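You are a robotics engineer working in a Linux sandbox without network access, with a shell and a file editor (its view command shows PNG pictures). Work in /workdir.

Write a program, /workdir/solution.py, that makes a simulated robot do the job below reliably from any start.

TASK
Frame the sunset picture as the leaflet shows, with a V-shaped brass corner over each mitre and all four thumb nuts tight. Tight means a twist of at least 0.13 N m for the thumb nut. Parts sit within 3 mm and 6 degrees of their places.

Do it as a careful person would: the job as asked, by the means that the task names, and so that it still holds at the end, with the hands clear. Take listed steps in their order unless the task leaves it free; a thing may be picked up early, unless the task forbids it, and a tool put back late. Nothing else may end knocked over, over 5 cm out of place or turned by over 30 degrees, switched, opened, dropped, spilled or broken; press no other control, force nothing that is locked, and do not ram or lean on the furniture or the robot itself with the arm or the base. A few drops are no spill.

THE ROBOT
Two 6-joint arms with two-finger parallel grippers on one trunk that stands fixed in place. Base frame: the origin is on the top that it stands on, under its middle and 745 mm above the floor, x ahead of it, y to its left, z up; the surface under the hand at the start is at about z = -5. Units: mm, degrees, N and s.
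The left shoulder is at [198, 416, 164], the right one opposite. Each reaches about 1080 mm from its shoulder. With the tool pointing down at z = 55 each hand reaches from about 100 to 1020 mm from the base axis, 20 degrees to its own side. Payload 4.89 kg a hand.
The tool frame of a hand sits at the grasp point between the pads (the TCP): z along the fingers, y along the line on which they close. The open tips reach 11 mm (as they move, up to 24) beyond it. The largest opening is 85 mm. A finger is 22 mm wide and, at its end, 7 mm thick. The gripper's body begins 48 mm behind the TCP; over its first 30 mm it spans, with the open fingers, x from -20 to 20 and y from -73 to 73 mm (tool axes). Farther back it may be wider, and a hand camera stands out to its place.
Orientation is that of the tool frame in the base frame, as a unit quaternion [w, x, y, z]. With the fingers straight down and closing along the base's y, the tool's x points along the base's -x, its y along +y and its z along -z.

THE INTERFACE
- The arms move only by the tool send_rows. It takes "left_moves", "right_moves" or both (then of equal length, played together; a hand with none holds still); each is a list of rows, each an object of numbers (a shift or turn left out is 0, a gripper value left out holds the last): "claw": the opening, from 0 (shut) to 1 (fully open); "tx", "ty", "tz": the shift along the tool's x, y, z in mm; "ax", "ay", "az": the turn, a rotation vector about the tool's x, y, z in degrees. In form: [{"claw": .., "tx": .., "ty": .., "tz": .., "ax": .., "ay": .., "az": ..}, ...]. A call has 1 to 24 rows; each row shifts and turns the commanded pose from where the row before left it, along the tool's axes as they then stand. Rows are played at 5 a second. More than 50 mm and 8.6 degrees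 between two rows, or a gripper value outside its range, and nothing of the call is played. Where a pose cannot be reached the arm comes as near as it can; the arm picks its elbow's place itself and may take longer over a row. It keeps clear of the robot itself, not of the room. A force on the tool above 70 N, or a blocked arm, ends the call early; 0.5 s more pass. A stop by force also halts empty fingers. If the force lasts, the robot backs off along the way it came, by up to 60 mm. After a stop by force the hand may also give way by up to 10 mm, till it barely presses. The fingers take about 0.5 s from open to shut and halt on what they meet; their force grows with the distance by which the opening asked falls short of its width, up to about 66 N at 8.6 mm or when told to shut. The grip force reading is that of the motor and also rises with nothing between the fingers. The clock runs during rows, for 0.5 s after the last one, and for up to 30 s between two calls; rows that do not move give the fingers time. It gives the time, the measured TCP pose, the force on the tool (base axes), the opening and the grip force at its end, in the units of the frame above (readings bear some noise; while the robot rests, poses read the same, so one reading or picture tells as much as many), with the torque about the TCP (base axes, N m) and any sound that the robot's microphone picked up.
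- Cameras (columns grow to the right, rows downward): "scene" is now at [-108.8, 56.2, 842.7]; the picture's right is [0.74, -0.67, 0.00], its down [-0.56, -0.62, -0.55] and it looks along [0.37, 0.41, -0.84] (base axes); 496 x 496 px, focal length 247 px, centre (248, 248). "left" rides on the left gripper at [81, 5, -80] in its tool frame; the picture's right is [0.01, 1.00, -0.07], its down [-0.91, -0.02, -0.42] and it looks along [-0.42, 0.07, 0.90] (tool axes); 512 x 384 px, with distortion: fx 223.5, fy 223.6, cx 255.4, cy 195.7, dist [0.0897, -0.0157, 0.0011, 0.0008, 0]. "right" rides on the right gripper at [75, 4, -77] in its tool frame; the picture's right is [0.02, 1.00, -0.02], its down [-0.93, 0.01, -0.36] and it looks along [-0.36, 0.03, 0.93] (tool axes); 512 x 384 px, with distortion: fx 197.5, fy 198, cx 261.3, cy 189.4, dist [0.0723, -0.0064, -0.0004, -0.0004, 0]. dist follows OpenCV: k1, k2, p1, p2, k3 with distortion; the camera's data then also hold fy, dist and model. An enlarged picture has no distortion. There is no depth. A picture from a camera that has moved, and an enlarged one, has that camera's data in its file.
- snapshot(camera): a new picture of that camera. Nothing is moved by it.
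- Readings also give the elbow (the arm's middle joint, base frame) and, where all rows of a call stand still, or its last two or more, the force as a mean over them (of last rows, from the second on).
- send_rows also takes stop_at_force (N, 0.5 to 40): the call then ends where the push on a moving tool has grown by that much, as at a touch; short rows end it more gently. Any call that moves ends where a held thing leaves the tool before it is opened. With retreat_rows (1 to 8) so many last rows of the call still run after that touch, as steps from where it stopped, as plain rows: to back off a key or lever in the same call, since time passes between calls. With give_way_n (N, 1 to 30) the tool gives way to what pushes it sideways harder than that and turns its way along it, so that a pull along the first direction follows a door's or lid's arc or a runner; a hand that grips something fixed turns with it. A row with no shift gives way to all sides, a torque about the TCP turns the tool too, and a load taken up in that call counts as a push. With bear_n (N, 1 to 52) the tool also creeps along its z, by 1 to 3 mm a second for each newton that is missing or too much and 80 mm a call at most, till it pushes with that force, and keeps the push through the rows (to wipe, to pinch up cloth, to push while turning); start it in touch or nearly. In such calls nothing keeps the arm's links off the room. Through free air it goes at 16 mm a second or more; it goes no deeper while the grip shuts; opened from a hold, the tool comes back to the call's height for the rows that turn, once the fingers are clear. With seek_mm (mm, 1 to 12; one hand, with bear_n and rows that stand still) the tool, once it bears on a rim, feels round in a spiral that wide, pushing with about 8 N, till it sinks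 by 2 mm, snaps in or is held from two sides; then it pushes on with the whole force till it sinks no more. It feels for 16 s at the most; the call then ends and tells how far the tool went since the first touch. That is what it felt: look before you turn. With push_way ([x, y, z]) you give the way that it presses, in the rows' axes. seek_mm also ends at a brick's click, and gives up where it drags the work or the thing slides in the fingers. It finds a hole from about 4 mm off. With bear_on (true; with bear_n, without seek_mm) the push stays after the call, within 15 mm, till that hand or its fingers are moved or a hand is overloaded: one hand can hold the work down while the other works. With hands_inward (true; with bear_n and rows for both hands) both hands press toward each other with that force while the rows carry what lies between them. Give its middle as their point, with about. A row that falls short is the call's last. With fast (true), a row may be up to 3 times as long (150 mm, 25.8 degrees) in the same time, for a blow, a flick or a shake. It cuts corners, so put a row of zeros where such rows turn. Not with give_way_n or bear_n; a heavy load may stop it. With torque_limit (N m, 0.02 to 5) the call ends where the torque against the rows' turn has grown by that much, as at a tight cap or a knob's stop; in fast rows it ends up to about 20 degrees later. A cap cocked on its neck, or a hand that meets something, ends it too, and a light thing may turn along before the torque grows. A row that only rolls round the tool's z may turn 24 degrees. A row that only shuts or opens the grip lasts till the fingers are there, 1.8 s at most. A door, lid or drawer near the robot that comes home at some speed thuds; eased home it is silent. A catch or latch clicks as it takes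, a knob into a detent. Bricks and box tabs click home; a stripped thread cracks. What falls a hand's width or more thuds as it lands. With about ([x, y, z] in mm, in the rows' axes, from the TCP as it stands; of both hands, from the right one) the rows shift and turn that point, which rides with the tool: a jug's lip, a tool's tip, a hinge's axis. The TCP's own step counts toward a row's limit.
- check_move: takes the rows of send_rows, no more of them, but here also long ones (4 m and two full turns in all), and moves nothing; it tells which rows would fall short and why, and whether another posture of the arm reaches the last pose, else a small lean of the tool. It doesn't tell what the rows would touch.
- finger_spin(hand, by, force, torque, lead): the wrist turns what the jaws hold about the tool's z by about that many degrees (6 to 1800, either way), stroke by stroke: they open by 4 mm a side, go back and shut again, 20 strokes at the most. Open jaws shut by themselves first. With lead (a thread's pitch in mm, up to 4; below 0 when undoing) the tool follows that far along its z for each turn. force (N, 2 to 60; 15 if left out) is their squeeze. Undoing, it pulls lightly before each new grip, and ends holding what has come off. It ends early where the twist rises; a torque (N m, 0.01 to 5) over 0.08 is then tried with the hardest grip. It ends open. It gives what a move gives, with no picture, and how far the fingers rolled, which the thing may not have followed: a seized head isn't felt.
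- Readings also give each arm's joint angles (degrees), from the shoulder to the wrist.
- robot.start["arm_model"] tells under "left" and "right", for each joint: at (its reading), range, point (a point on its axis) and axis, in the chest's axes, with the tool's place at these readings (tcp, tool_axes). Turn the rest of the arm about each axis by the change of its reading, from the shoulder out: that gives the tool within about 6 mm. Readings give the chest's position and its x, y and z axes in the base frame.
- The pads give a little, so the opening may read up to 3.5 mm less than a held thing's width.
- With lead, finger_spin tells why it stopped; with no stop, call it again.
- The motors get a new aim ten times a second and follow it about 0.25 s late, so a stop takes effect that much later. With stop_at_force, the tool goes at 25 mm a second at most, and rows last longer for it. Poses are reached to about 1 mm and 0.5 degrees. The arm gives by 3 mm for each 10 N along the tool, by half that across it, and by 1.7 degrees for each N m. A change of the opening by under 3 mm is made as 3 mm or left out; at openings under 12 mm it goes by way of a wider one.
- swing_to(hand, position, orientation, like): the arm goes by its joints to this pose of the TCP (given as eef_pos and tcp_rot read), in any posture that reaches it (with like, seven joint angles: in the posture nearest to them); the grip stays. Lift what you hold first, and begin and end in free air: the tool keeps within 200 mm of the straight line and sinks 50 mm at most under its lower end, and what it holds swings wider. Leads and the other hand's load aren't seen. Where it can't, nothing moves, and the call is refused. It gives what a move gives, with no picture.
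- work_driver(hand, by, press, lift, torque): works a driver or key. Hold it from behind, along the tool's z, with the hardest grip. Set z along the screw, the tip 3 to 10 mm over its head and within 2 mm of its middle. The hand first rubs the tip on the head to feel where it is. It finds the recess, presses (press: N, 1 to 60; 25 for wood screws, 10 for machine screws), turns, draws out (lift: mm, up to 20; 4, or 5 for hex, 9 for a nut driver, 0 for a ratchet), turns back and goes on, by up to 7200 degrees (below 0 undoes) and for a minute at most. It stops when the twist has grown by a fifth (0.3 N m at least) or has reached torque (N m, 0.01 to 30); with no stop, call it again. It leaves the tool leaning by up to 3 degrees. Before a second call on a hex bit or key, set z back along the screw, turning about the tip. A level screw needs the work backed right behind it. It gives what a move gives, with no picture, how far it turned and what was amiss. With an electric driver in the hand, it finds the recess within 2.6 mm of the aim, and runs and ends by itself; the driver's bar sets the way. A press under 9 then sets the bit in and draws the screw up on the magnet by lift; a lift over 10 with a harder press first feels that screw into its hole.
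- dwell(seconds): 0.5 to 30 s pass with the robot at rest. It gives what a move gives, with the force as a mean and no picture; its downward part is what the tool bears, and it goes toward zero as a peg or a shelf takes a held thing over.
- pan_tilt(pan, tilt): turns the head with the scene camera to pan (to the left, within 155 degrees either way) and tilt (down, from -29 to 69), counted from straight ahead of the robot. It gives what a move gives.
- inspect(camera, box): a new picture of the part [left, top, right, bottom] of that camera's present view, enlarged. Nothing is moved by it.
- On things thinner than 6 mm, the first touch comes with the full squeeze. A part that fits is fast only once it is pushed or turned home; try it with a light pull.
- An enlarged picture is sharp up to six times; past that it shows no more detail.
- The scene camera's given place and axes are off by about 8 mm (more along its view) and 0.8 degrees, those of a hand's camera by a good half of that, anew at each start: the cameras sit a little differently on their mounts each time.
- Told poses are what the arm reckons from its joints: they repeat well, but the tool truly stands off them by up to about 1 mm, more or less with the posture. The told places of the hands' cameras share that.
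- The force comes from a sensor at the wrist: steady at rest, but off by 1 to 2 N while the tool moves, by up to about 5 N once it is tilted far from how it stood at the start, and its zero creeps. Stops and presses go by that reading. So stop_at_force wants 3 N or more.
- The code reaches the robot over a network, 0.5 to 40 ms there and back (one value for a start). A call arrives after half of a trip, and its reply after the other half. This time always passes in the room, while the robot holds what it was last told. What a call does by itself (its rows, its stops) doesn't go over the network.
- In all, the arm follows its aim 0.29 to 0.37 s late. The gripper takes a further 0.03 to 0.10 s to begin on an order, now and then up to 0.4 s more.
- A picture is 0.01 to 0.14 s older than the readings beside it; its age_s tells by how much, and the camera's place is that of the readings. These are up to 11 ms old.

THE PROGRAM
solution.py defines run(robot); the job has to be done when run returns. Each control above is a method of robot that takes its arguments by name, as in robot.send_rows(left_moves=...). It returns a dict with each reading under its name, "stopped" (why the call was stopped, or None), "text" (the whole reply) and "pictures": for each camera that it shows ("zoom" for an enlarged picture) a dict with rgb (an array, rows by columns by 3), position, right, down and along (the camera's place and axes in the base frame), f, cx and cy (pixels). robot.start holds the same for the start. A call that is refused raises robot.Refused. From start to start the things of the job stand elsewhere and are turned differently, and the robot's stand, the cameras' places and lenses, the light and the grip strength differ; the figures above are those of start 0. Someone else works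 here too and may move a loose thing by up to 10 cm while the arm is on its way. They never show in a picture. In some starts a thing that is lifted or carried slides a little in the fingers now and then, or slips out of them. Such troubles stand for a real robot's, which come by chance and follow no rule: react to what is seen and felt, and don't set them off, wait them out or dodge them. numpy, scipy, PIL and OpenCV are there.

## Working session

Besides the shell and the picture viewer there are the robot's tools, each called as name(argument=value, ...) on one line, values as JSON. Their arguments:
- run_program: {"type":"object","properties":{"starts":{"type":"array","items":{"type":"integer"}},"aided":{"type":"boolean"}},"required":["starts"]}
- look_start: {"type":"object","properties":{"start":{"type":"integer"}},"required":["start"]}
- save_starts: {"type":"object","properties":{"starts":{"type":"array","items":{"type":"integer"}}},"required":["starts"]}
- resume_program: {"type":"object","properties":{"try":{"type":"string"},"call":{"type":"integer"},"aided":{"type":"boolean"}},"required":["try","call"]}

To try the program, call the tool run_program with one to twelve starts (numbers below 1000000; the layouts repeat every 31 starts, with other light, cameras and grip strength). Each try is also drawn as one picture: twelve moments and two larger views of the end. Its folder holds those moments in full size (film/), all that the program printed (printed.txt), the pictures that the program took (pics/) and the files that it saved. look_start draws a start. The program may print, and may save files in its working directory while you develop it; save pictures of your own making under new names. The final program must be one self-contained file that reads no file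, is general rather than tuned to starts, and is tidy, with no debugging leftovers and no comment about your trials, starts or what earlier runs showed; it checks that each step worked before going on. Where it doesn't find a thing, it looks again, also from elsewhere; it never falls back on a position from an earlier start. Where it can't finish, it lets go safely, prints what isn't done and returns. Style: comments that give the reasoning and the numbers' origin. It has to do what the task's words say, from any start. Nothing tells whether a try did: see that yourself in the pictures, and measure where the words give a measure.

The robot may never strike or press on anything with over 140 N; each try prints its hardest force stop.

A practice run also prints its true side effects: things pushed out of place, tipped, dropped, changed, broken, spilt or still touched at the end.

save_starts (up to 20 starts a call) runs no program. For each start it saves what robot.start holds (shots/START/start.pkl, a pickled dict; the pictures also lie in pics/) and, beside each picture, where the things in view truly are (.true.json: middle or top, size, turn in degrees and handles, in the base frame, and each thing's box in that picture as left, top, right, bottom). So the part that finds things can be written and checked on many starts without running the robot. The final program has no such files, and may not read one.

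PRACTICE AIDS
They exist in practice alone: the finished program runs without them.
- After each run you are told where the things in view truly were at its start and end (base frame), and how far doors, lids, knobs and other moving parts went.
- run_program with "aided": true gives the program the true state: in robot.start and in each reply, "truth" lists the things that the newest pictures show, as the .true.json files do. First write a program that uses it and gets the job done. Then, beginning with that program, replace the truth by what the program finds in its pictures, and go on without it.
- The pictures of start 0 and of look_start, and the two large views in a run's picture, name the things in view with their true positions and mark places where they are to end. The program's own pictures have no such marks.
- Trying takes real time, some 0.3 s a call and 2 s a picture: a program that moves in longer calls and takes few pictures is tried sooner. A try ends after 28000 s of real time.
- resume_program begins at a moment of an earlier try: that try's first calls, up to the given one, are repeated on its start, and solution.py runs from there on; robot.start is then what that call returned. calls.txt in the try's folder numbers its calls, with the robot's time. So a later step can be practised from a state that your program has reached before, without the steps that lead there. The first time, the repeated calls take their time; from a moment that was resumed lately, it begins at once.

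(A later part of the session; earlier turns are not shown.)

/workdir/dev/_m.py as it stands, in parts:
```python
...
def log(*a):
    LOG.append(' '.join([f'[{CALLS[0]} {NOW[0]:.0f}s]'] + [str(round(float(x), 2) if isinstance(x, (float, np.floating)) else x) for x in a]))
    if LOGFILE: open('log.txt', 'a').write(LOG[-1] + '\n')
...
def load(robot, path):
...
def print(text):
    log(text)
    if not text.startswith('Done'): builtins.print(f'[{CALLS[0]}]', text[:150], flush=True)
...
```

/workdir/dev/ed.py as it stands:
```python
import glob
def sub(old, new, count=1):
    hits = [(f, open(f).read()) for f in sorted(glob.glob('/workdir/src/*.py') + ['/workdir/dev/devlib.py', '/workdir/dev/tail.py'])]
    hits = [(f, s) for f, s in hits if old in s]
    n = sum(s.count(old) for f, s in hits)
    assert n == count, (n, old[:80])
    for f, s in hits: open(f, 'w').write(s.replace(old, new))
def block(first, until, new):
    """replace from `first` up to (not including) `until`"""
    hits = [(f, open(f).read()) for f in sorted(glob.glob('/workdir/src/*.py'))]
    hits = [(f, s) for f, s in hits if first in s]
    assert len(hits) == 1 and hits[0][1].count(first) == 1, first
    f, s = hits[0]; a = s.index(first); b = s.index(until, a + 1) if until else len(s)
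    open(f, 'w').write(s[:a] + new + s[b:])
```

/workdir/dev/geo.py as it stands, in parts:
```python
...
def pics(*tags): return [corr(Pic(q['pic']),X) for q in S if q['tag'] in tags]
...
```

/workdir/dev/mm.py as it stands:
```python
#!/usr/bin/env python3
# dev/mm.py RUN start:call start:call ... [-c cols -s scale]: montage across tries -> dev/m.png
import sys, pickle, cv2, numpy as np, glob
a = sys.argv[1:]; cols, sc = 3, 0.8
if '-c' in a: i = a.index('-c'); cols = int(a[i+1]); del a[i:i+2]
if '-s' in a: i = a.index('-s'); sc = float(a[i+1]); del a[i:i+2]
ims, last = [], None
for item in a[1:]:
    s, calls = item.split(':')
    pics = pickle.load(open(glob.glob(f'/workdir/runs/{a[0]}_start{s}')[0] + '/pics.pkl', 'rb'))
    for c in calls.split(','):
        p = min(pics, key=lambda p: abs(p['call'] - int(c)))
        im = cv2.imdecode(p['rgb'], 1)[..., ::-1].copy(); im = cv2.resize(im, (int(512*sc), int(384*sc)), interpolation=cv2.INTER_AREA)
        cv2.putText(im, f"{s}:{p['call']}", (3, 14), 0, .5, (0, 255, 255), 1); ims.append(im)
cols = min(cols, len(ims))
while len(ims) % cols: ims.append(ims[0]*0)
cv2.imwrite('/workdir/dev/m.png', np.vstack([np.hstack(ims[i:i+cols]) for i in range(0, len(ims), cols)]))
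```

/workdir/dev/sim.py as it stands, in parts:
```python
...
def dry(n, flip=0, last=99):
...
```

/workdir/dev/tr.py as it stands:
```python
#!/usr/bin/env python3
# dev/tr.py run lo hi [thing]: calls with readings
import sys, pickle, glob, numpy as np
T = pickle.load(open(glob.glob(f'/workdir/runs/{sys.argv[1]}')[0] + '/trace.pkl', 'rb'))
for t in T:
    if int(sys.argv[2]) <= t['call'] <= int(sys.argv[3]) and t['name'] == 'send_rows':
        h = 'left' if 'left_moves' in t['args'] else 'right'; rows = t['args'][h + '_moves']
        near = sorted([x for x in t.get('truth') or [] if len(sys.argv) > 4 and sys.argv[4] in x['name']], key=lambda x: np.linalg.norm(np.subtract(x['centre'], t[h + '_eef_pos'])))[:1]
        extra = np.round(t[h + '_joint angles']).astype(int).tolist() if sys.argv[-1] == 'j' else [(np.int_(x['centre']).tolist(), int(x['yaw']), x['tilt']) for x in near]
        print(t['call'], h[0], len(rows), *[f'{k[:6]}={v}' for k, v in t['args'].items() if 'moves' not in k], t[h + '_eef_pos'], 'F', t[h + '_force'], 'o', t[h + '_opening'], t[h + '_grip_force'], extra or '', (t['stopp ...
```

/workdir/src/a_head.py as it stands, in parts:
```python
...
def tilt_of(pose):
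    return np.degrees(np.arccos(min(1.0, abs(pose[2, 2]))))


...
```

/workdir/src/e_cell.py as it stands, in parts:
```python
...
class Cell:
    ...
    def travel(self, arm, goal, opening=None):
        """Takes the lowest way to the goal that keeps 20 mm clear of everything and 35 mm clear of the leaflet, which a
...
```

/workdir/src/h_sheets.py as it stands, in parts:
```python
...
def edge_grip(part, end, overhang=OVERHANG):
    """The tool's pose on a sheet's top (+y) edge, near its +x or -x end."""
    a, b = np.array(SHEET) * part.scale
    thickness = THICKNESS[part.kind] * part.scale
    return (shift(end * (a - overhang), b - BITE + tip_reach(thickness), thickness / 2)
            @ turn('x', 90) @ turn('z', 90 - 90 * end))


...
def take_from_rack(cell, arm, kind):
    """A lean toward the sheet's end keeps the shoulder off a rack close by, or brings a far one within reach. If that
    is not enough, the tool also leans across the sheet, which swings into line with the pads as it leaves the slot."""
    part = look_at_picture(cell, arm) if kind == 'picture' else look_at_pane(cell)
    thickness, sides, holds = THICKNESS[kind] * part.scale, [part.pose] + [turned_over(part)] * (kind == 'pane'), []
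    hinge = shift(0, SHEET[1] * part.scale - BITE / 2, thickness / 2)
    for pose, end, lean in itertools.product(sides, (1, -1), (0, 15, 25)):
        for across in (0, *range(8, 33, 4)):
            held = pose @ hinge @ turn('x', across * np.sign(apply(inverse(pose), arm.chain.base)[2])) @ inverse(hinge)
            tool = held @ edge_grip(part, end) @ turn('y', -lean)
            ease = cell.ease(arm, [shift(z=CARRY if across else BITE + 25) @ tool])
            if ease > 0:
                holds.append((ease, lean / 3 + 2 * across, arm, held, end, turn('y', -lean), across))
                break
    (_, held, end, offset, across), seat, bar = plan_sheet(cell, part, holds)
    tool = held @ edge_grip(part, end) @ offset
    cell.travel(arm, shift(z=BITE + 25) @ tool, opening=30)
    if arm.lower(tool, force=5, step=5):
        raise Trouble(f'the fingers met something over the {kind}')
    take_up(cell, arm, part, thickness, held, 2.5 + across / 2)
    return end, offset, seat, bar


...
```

View /workdir/runs/063_start74/film.png

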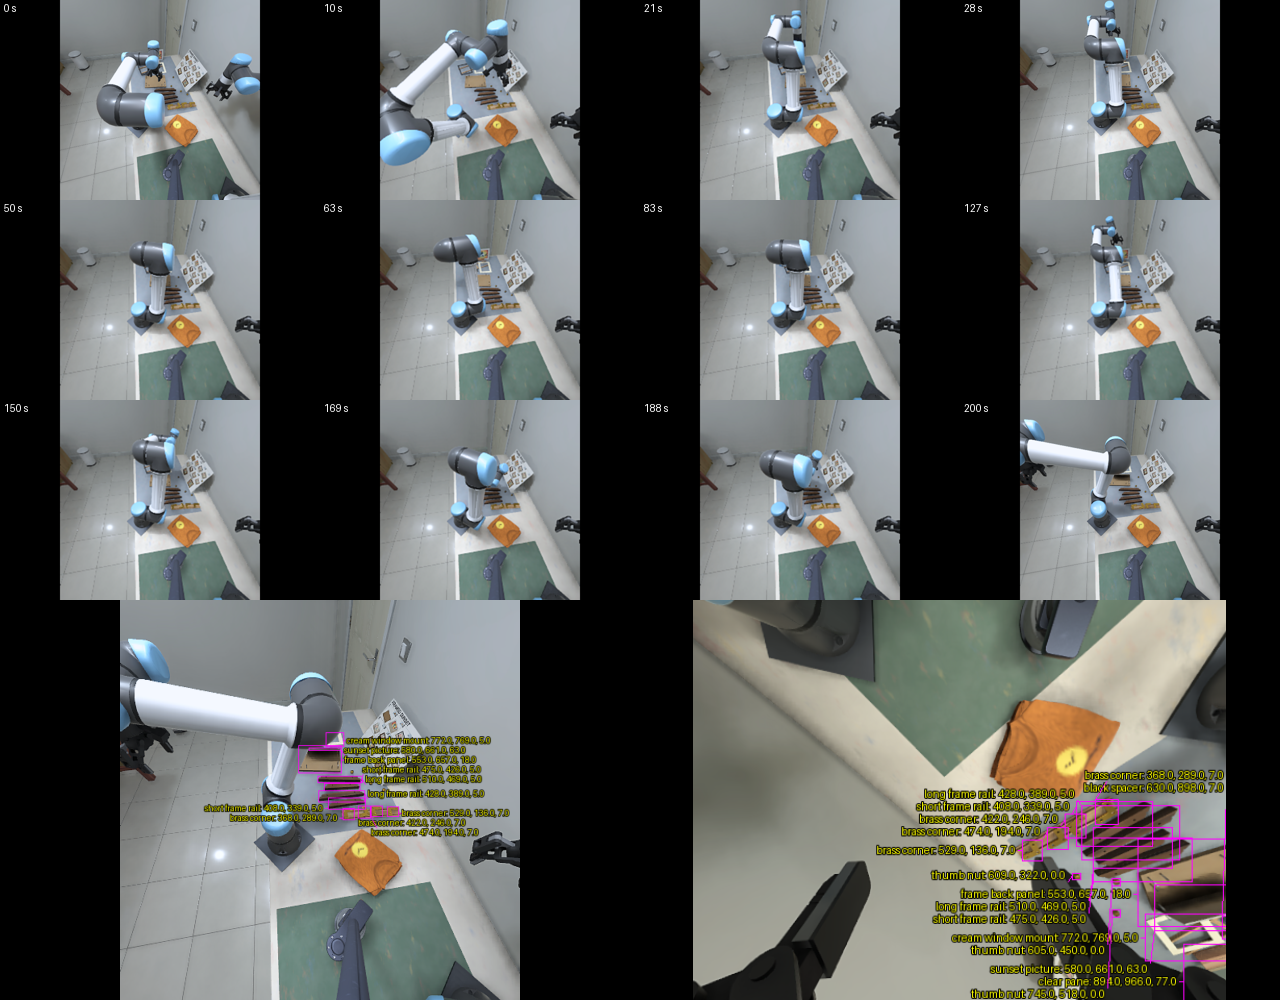

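```bash
cd /workdir && python3 dev/tr.py 063_start74 57 97 picture | cut -c1-190; python3 - <<'EOF'
import pickle
for s in (74,43,446):
    print(s,[p['call'] for p in pickle.load(open(f'/workdir/runs/063_start{s}/pics.pkl','rb')) if p['call']>56][:50])
EOF
python3 dev/mm.py 063 74:62,65,73,74,100 43:73,74,90,91 446:168,177,211 -c 3 -s 0.85
```

```text
57 l 5 [546.0, 645.1, 71.1] F [0.0, -0.3, -0.6] o 0.0 56.1 [([877, 918, 77], -38, 90)] 
58 l 24 [809.2, 859.0, 206.4] F [-1.1, -0.5, -0.3] o 85.2 0.1 [([877, 918, 77], -38, 90)] 
59 l 11 [885.4, 916.8, 252.8] F [-0.3, -0.4, -0.4] o 85.2 0.1 [([877, 918, 77], -38, 90)] 
60 l 1 [885.3, 916.8, 253.2] F [-0.5, -0.5, -0.5] o 85.2 0.1 [([877, 918, 77], -38, 90)] 
62 l 24 [796.8, 909.8, 237.1] F [0.8, 0.7, -0.5] o 85.2 0.1 [([877, 918, 77], -38, 90)] 
63 l 12 [755.8, 898.6, 253.3] F [1.0, 0.6, -0.6] o 85.2 0.1 [([877, 918, 77], -38, 90)] 
64 l 1 [755.8, 898.6, 253.2] F [1.1, 0.5, -0.7] o 85.2 0.2 [([877, 918, 77], -38, 90)] 
66 l 24 [853.4, 932.0, 203.0] F [0.0, -0.1, -0.6] o 29.6 0.0 [([877, 918, 77], -38, 90)] 
67 l 9 stop_a=5 [853.1, 931.8, 160.6] F [-0.2, 0.9, -0.7] o 29.6 0.1 [([877, 918, 77], -38, 90)] 
68 l 1 [851.0, 929.0, 160.8] F [-4.8, -4.1, 1.0] o 6.8 77.1 [([876, 916, 77], -38, 91)] 
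69 l 5 [852.4, 931.6, 199.9] F [-0.9, -0.3, -1.6] o 3.2 72.6 [([890, 934, 117], -36, 106)] 
70 l 24 [607.3, 682.6, 228.8] F [0.5, 0.1, -0.5] o 3.2 72.3 [([590, 701, 141], 126, 92)] 
71 l 3 [592.5, 673.7, 212.7] F [-0.8, -0.6, 0.0] o 3.2 72.2 [([574, 695, 126], 132, 90)] 
72 l 1 [592.5, 673.4, 213.0] F [-0.8, -0.6, 0.1] o 3.2 72.9 [([574, 695, 127], 132, 90)] 
75 l 6 [545.6, 582.3, 185.3] F [-0.1, 0.0, -1.2] o 3.2 72.4 [([563, 637, 114], 132, 55)] 
76 l 1 [544.4, 582.4, 176.8] F [0.0, -0.7, -0.3] o 3.2 71.8 [([562, 637, 106], 132, 55)] 
77 l 3 [544.5, 581.7, 176.5] F [-0.3, -1.1, -0.9] o 3.2 72.9 [([562, 636, 106], 132, 55)] 
78 l 19 stop_a=3 [562.1, 598.2, 142.7] F [-0.4, -0.3, 0.3] o 3.2 72.4 [([580, 653, 72], 132, 55)] row 16: the force on the tool changed by as m
79 l 3 [562.0, 598.2, 142.5] F [0.0, -0.1, -0.2] o 38.0 0.2 [([574, 648, 67], 133, 49)] 
80 l 15 stop_a=15 [541.9, 579.7, 108.9] F [0.0, 0.5, 2.3] o 38.0 1.5 [([572, 645, 63], 134, 44)] row 5: the force on the tool changed by as mu
81 l 24 stop_a=3 [541.8, 579.6, 108.9] F [-0.6, 0.3, 2.0] o 38.0 0.2 [([572, 645, 63], 134, 44)] row 3: the force on the tool changed by as mu
82 l 6 [535.8, 573.9, 110.3] F [3.0, 2.9, 0.5] o 38.0 1.4 [([570, 640, 62], 135, 42)] 
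83 l 2 [530.0, 540.0, 147.0] F [-0.6, 0.5, -0.6] o 38.0 0.0 [([569, 639, 62], 135, 42)] 
84 l 7 [522.0, 606.2, 103.4] F [-1.0, -0.5, 1.0] o 0.0 0.2 [([575, 650, 64], 132, 46)] row 7: the force on the tool passed its limit
85 l 3 [528.9, 568.3, 126.2] F [-0.7, 0.3, -0.4] o 0.0 0.0 [([574, 650, 63], 132, 45)] 
86 l 2 [528.8, 568.3, 126.0] F [-0.9, 0.1, -0.6] o 0.0 0.1 [([574, 650, 63], 132, 45)] 
87 l 1 [528.8, 568.3, 126.0] F [-0.6, 0.1, -0.5] o 10.0 0.0 [([574, 650, 63], 132, 45)] 
88 l 5 [528.6, 568.5, 176.3] F [-0.6, -0.3, -0.1] o 10.0 0.1 [([574, 650, 63], 132, 45)] 
89 l 5 [523.4, 611.1, 107.1] F [-1.2, 0.3, 1.5] o 0.0 0.0 [([576, 652, 66], 132, 48)] row 5: the force on the tool passed its limit
90 l 4 [530.0, 568.1, 175.6] F [-1.1, -0.1, -0.5] o 0.0 0.1 [([574, 650, 63], 132, 45)] 
91 l 2 [530.0, 568.2, 175.4] F [-1.2, -0.1, -0.3] o 0.0 0.0 [([574, 650, 63], 132, 45)] 
92 l 5 [523.7, 617.2, 102.2] F [-2.4, -2.5, 2.9] o 0.0 0.1 [([580, 661, 63], 131, 45)] row 5: the force on the tool passed its limit
93 l 4 [528.8, 565.9, 177.4] F [-0.6, 0.3, -0.1] o 0.0 0.1 [([580, 661, 63], 131, 45)] 
94 l 2 [528.8, 565.9, 177.2] F [-0.4, 0.4, -0.2] o 0.0 0.1 [([580, 661, 63], 131, 45)] 
95 l 5 [524.4, 614.2, 100.9] F [-2.5, -3.5, 5.0] o 0.0 0.0 [([580, 661, 63], 131, 45)] row 5: the force on the tool passed its limit
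96 l 4 [529.6, 567.0, 176.5] F [-0.4, -0.4, -0.8] o 0.0 0.0 [([580, 661, 63], 131, 45)] 
97 l 2 [529.6, 566.9, 176.5] F [-0.5, -0.6, -0.8] o 0.0 0.0 [([580, 661, 63], 131, 45)] 
74 [61, 65, 73, 74, 100]
43 [61, 64, 73, 74, 90, 91, 110, 113, 116, 119, 122, 127, 130, 133, 147, 150, 153, 156, 162, 165, 168, 183, 193, 202, 203, 217, 218, 232, 233, 250]
446 [62, 66, 74, 75, 92, 95, 98, 101, 104, 109, 112, 115, 133, 136, 139, 142, 148, 151, 154, 168, 177, 189, 192, 195, 198, 201, 210, 211, 227, 228, 246]
```

View /workdir/dev/m.png

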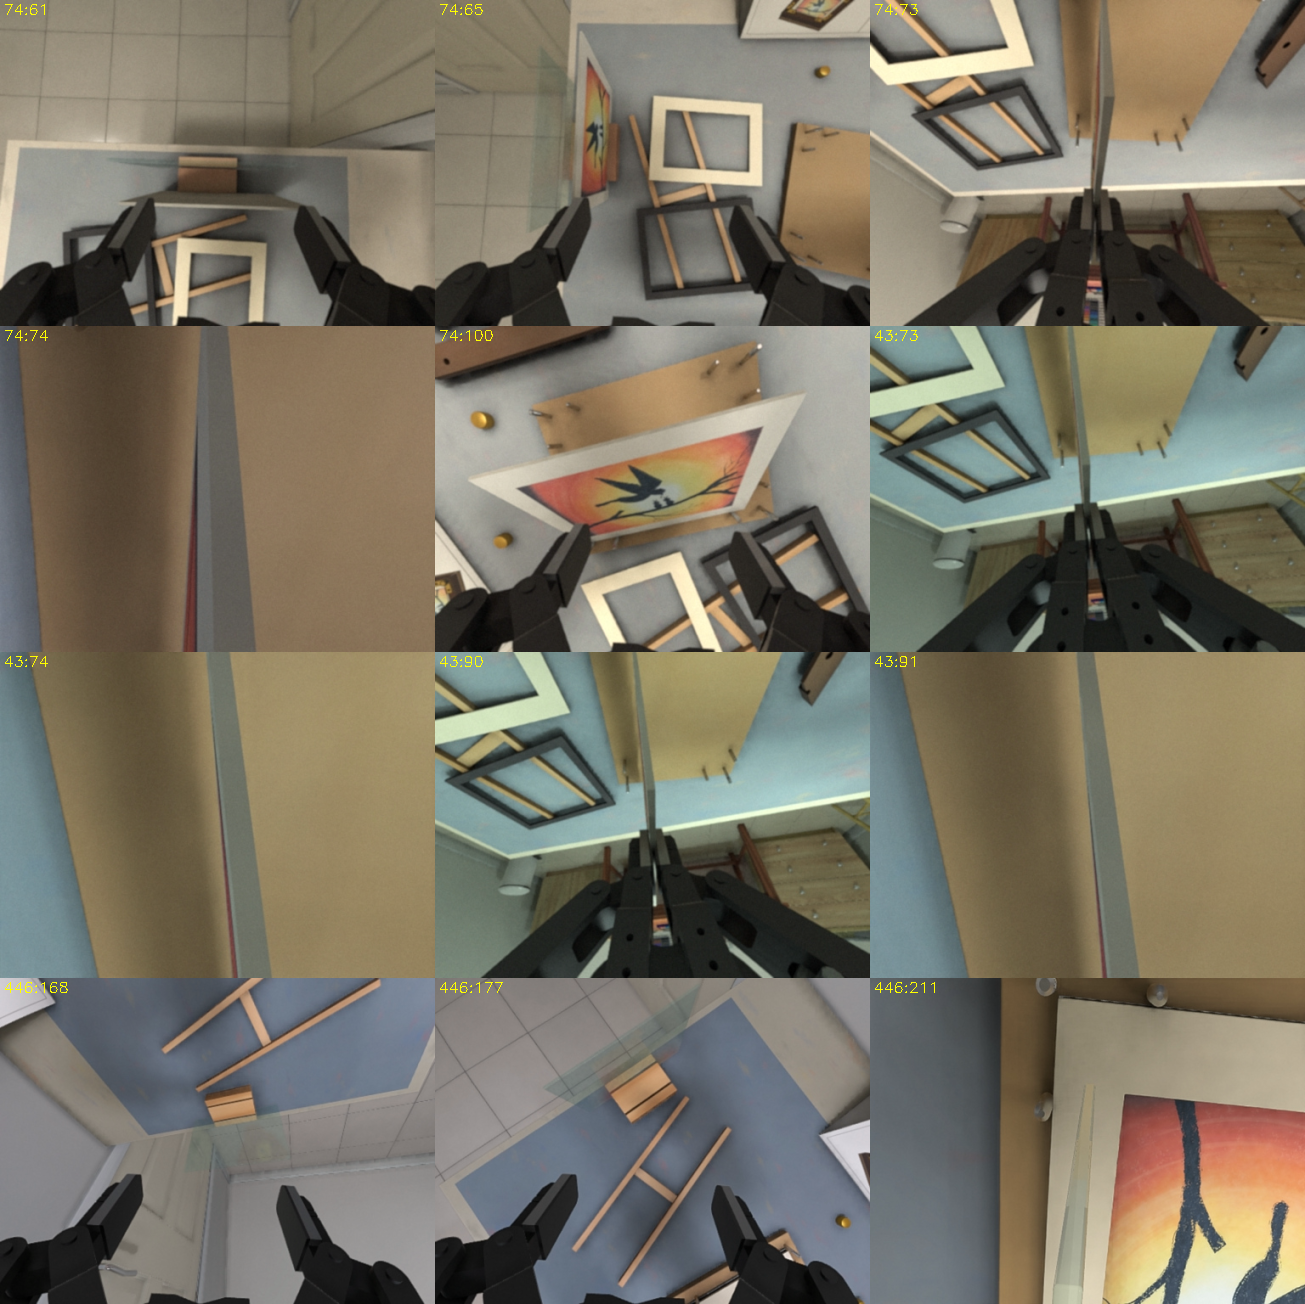

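```bash
cd /workdir && python3 dev/tr.py 063_start12 64 70 picture | cut -c1-170; python3 dev/tr.py 063_start446 179 184 pane | cut -c1-170; python3 - <<'EOF'
import pickle,glob
n=0
for f in sorted(glob.glob('/workdir/runs/0[3-6]*/trace.pkl')):
    try: T=pickle.load(open(f,'rb'))
    except Exception: continue
    for t in T:
        a=t['args']
        if t['name']=='send_rows' and a.get('stop_at_force')==15 and len(a.get('left_moves') or a.get('right_moves'))==15:
            n+=1
            if t['stopped']: print(f[14:27],t['call'],t['stopped'][:20])
print(n)
EOF
sed -i 's/        holds.append((ease, lean \/ 3 + 2 \* across, arm, held, end, turn(.y., -lean), across))/&/' src/h_sheets.py; python3 - <<'EOF'
exec(open('/workdir/dev/ed.py').read())
sub("""    tool = held @ edge_grip(part, end) @ offset
    cell.travel(""","""    log('lean', round(tilt_of(offset)), across)
    tool = held @ edge_grip(part, end) @ offset
    cell.travel(""")
EOF
cat > dev/t98.py <<'EOF'
exec(open('/workdir/dev/sim.py').read())
import io,contextlib
for n in range(31):
    with contextlib.redirect_stdout(io.StringIO()):
        try: dry(n,0,7)
        except Exception as e: pass
    builtins.print(n,[l.split('] lean')[1] for l in LOG if '] lean' in l],end='; ',flush=True)
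EOF
python3 dev/t98.py
```

```text
64 l 12 [838.3, 941.4, 204.5] F [-1.2, -0.8, -0.9] o 29.6 0.1 [([877, 918, 77], -38, 90)] 
65 l 9 stop_a=5 [838.5, 942.1, 160.5] F [-1.4, -0.1, -0.5] o 29.6 0.1 [([877, 918, 77], -38, 90)] 
66 l 1 [837.5, 940.3, 160.9] F [-4.5, -3.9, 1.7] o 7.1 59.7 [([876, 916, 77], -38, 91)] 
67 l 5 [838.6, 941.9, 200.6] F [-1.0, -0.4, -0.9] o 0.0 48.3 [([818, 866, 18], -40, 5)] 
68 l 2 [838.4, 942.0, 200.5] F [-1.5, -0.4, -1.2] o 0.0 47.8 [([817, 866, 17], -41, 5)] row 1: the held thing left the tool; the comm
69 l 2 [838.4, 942.0, 200.3] F [-1.0, -0.3, -1.1] o 0.0 48.7 [([817, 866, 17], -41, 5)] 
70 l 12 [843.1, 863.7, 353.3] F [-0.9, 0.3, -0.9] o 85.2 0.0 [([817, 866, 17], -41, 5)] 
179 l 6 [850.4, 987.4, 201.9] F [-0.3, 0.3, 1.2] o 29.7 0.1 [([892, 963, 77], -38, 91)] 
180 l 9 stop_a=5 [850.4, 987.3, 159.2] F [-0.4, 0.6, 0.8] o 29.7 0.0 [([892, 963, 77], -38, 91)] 
181 l 1 [849.1, 985.8, 159.8] F [-2.9, -2.2, 2.6] o 9.5 49.7 [([892, 963, 77], -38, 92)] 
182 l 5 [851.0, 987.4, 199.6] F [-0.2, 0.2, 1.0] o 0.0 40.4 [([878, 975, 77], -38, 91)] row 5: the held thing left the tool; the comm
183 l 2 [851.1, 987.4, 199.7] F [-0.5, 0.3, 0.8] o 0.0 40.0 [([880, 977, 77], -38, 89)] 
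184 l 1 [851.1, 987.4, 199.7] F [-0.5, 0.3, 0.7] o 10.1 0.1 [([880, 977, 77], -38, 89)] 
060_start511/ 113 stopped in row 6 (le
063_start74/t 80 stopped in row 5 (le
36
0 [' 0 0', ' 0 0']; 1 [' 0 0', ' 0 0']; 2 [' 0 0', ' 0 0']; 3 [' 0 0', ' 0 0']; 4 [' 0 0', ' 0 0']; 5 [' 0 0', ' 0 0']; 6 [' 0 0', ' 0 0']; 7 [' 0 0', ' 0 0']; 8 [' 0 0', ' 0 0']; 9 [' 0 0', ' 0 0']; 10 [' 0 0', ' 0 0']; 11 [' 0 0', ' 0 0']; 12 [' 25 16', ' 15 28']; 13 [' 0 0', ' 0 0']; 14 []; 15 [' 0 0', ' 0 0']; 16 [' 0 0', ' 0 0']; 17 [' 0 0', ' 0 0']; 18 [' 0 0', ' 0 0']; 19 [' 0 0', ' 0 0']; 20 [' 0 0', ' 0 0']; 21 [' 0 0', ' 0 0']; 22 [' 15 0', ' 0 0']; 23 [' 0 0', ' 0 0']; 24 [' 0 0', ' 0 0']; 25 [' 0 0', ' 0 0']; 26 [' 0 0', ' 0 0']; 27 [' 0 0', ' 0 0']; 28 [' 0 0', ' 0 0']; 29 [' 0 0', ' 0 0']; 30 [' 0 0', ' 0 0']; 
```

```bash
cd /workdir && for r in 044_start338 049_start391 050_start372 050_start401; do echo == $r; grep -B3 -A7 "peaks \[\]" runs/$r/log.txt | cut -c1-130; done; ls runs/044_start338 runs/050_start401; grep -B8 -A8 "^\[11[4-9]" runs/060_start511/log.txt | cut -c1-120 | head -30; grep -h "peaks \[[0-9]" runs/0[4-6]*/log.txt | sed 's/.*peaks \[//; s/\].*//' | awk '{print int($NF/4)*4}' | sort -n | uniq -c | tr '\n' ';'
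```

```text
== 044_start338
[219 396s] plans [(16, 1, (), -1), (16, 1, (), -1), (15, 1, (), 1)] 16
[222 403s] grip pane 2.9 2.92
[227 412s] panel [ 0.01 -0.1  -0.03] 0.98
[228 412s] peaks [] [] 1.64 4.45
[231 419s] foot short 3.08
[238 434s] touch 3.94 0
[241 440s] touch 4.34 0
[242 442s] Trouble with the pane: the pane does not lie flat on the panel.
[249 453s] fallen pane [203.6 250.5  32.3 165.8   7.9] 0.73
[255 467s] fallen pane [203.5 250.8  31.9 166.1   7.1] 0.77
[255 467s] plans [(2, 1, (30,), -1), (0, 1, (30,), -1), (0, 1, (30,), 1)] 28
== 049_start391
[301 510s] peaks [50.5  56.75 68.   77.  ] [9.67 7.71 7.27 7.35] 4.76 9.67
[304 516s] foot short 19.03
[308 520s] panel [ 0.08  0.37 -0.05] 0.96
[309 520s] peaks [] [] 3.23 6.72
[312 525s] foot short 32.77
[316 530s] panel [0.1  0.04 0.02] 0.97
[317 530s] peaks [50.75] [11.6] 4.45 11.6
[320 535s] foot short 21.26
[324 539s] panel [-0.19 -0.15  0.  ] 0.97
[325 539s] peaks [51.75] [12.21] 3.74 12.21
[328 544s] foot short 34.42
== 050_start372
[66 125s] inject -11 0
[67 127s] grip picture 3.2 3.15
[71 133s] panel [-0.09  0.28  0.03] 0.97
[72 133s] peaks [] [] 2.78 4.42
[75 139s] foot short 26.04
[79 148s] square 26.64 17.84 [-0.2 -0.1 -0.7]
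[86 156s] panel [0.02 0.01 0.03] 0.97
[87 156s] peaks [62.75 76.25] [94.22 76.21] 4.4 94.22
[92 165s] foot short 2.67
[99 180s] touch -0.07 0
[102 187s] touch 0.03 0
== 050_start401
[245 438s] inject -5 6
[246 439s] grip pane 2.9 2.95
[251 448s] panel [-0.62  0.09 -0.06] 0.99
[252 448s] peaks [] [] 2.34 5.52
[255 454s] foot short 13.39
[259 464s] square 15.01 9.71 [ 0.4  0.3 -0.6]
[266 472s] panel [ 0.27 -0.27  0.02] 0.98
[267 472s] peaks [80.] [7.28] 2.16 7.28
[270 478s] foot short 3.49
[277 493s] touch 7.56 0
[280 499s] touch 7.56 0
runs/044_start338:
calls.txt
film
film.png
fits.pkl
log.txt
pics
pics.pkl
printed.txt
solution.py
state_0.pkl
state_1.pkl
state_2.pkl
state_3.pkl
state_4.pkl
state_5.pkl
state_6.pkl
state_7.pkl
trace.pkl

runs/050_start401:
calls.txt
film
film.png
fits.pkl
log.txt
pics
pics.pkl
printed.txt
solution.py
state_0.pkl
state_1.pkl
state_2.pkl
state_3.pkl
state_4.pkl
state_5.pkl
state_6.pkl
state_7.pkl
trace.pkl
[98 188s] picture [390.2 502.6  65.6 173.   90. ] 0.59
[98 188s] printed -19.1 wood 0.68
[98 188s] plans [(17, 1, (), -1), (17, -1, (), -1), (15, 1, (), 1)] 11
[101 198s] grip picture 2.7 2.8
[102 200s] MISPLACED [-5.3 -4.8  0.   0.   0. ]
[106 208s] panel [0.55 0.35 0.05] 0.97
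[107 208s] peaks [59.25] [61.54] 2.72 61.54
[111 216s] foot short 2.4
[118 228s] Trouble with the picture: the left hand has met something.
[123 234s] Trouble with the picture: the left hand has met something.
[126 238s] Trouble with the picture: the left hand has met something.
[129 242s] Trouble with the picture: the left hand has met something.
[132 247s] Trouble with the picture: the left arm: stopped in row 4 (left hand): the force on the tool passed its limit 
[135 251s] Trouble with the picture: the left hand has met something.
[138 255s] Trouble with the picture: the left hand has met something.
[139 256s] FAILED the picture
[139 256s] NOT DONE from step 2
      1 32;     13 48;     24 52;    199 56;     29 60;     15 64;     11 68;      6 72;      8 76;      1 80;
```

```bash
cd /workdir && python3 dev/mm.py 044 338:227,228 -c 2 -s 1 && cp dev/m.png /tmp/a.png && python3 dev/mm.py 050 401:252,267 -c 2 -s 1 && python3 -c "
import cv2,numpy as np
cv2.imwrite('/workdir/dev/m.png',np.vstack([cv2.imread('/tmp/a.png'),cv2.imread('/workdir/dev/m.png')]))"
```

```text
(no output)
```

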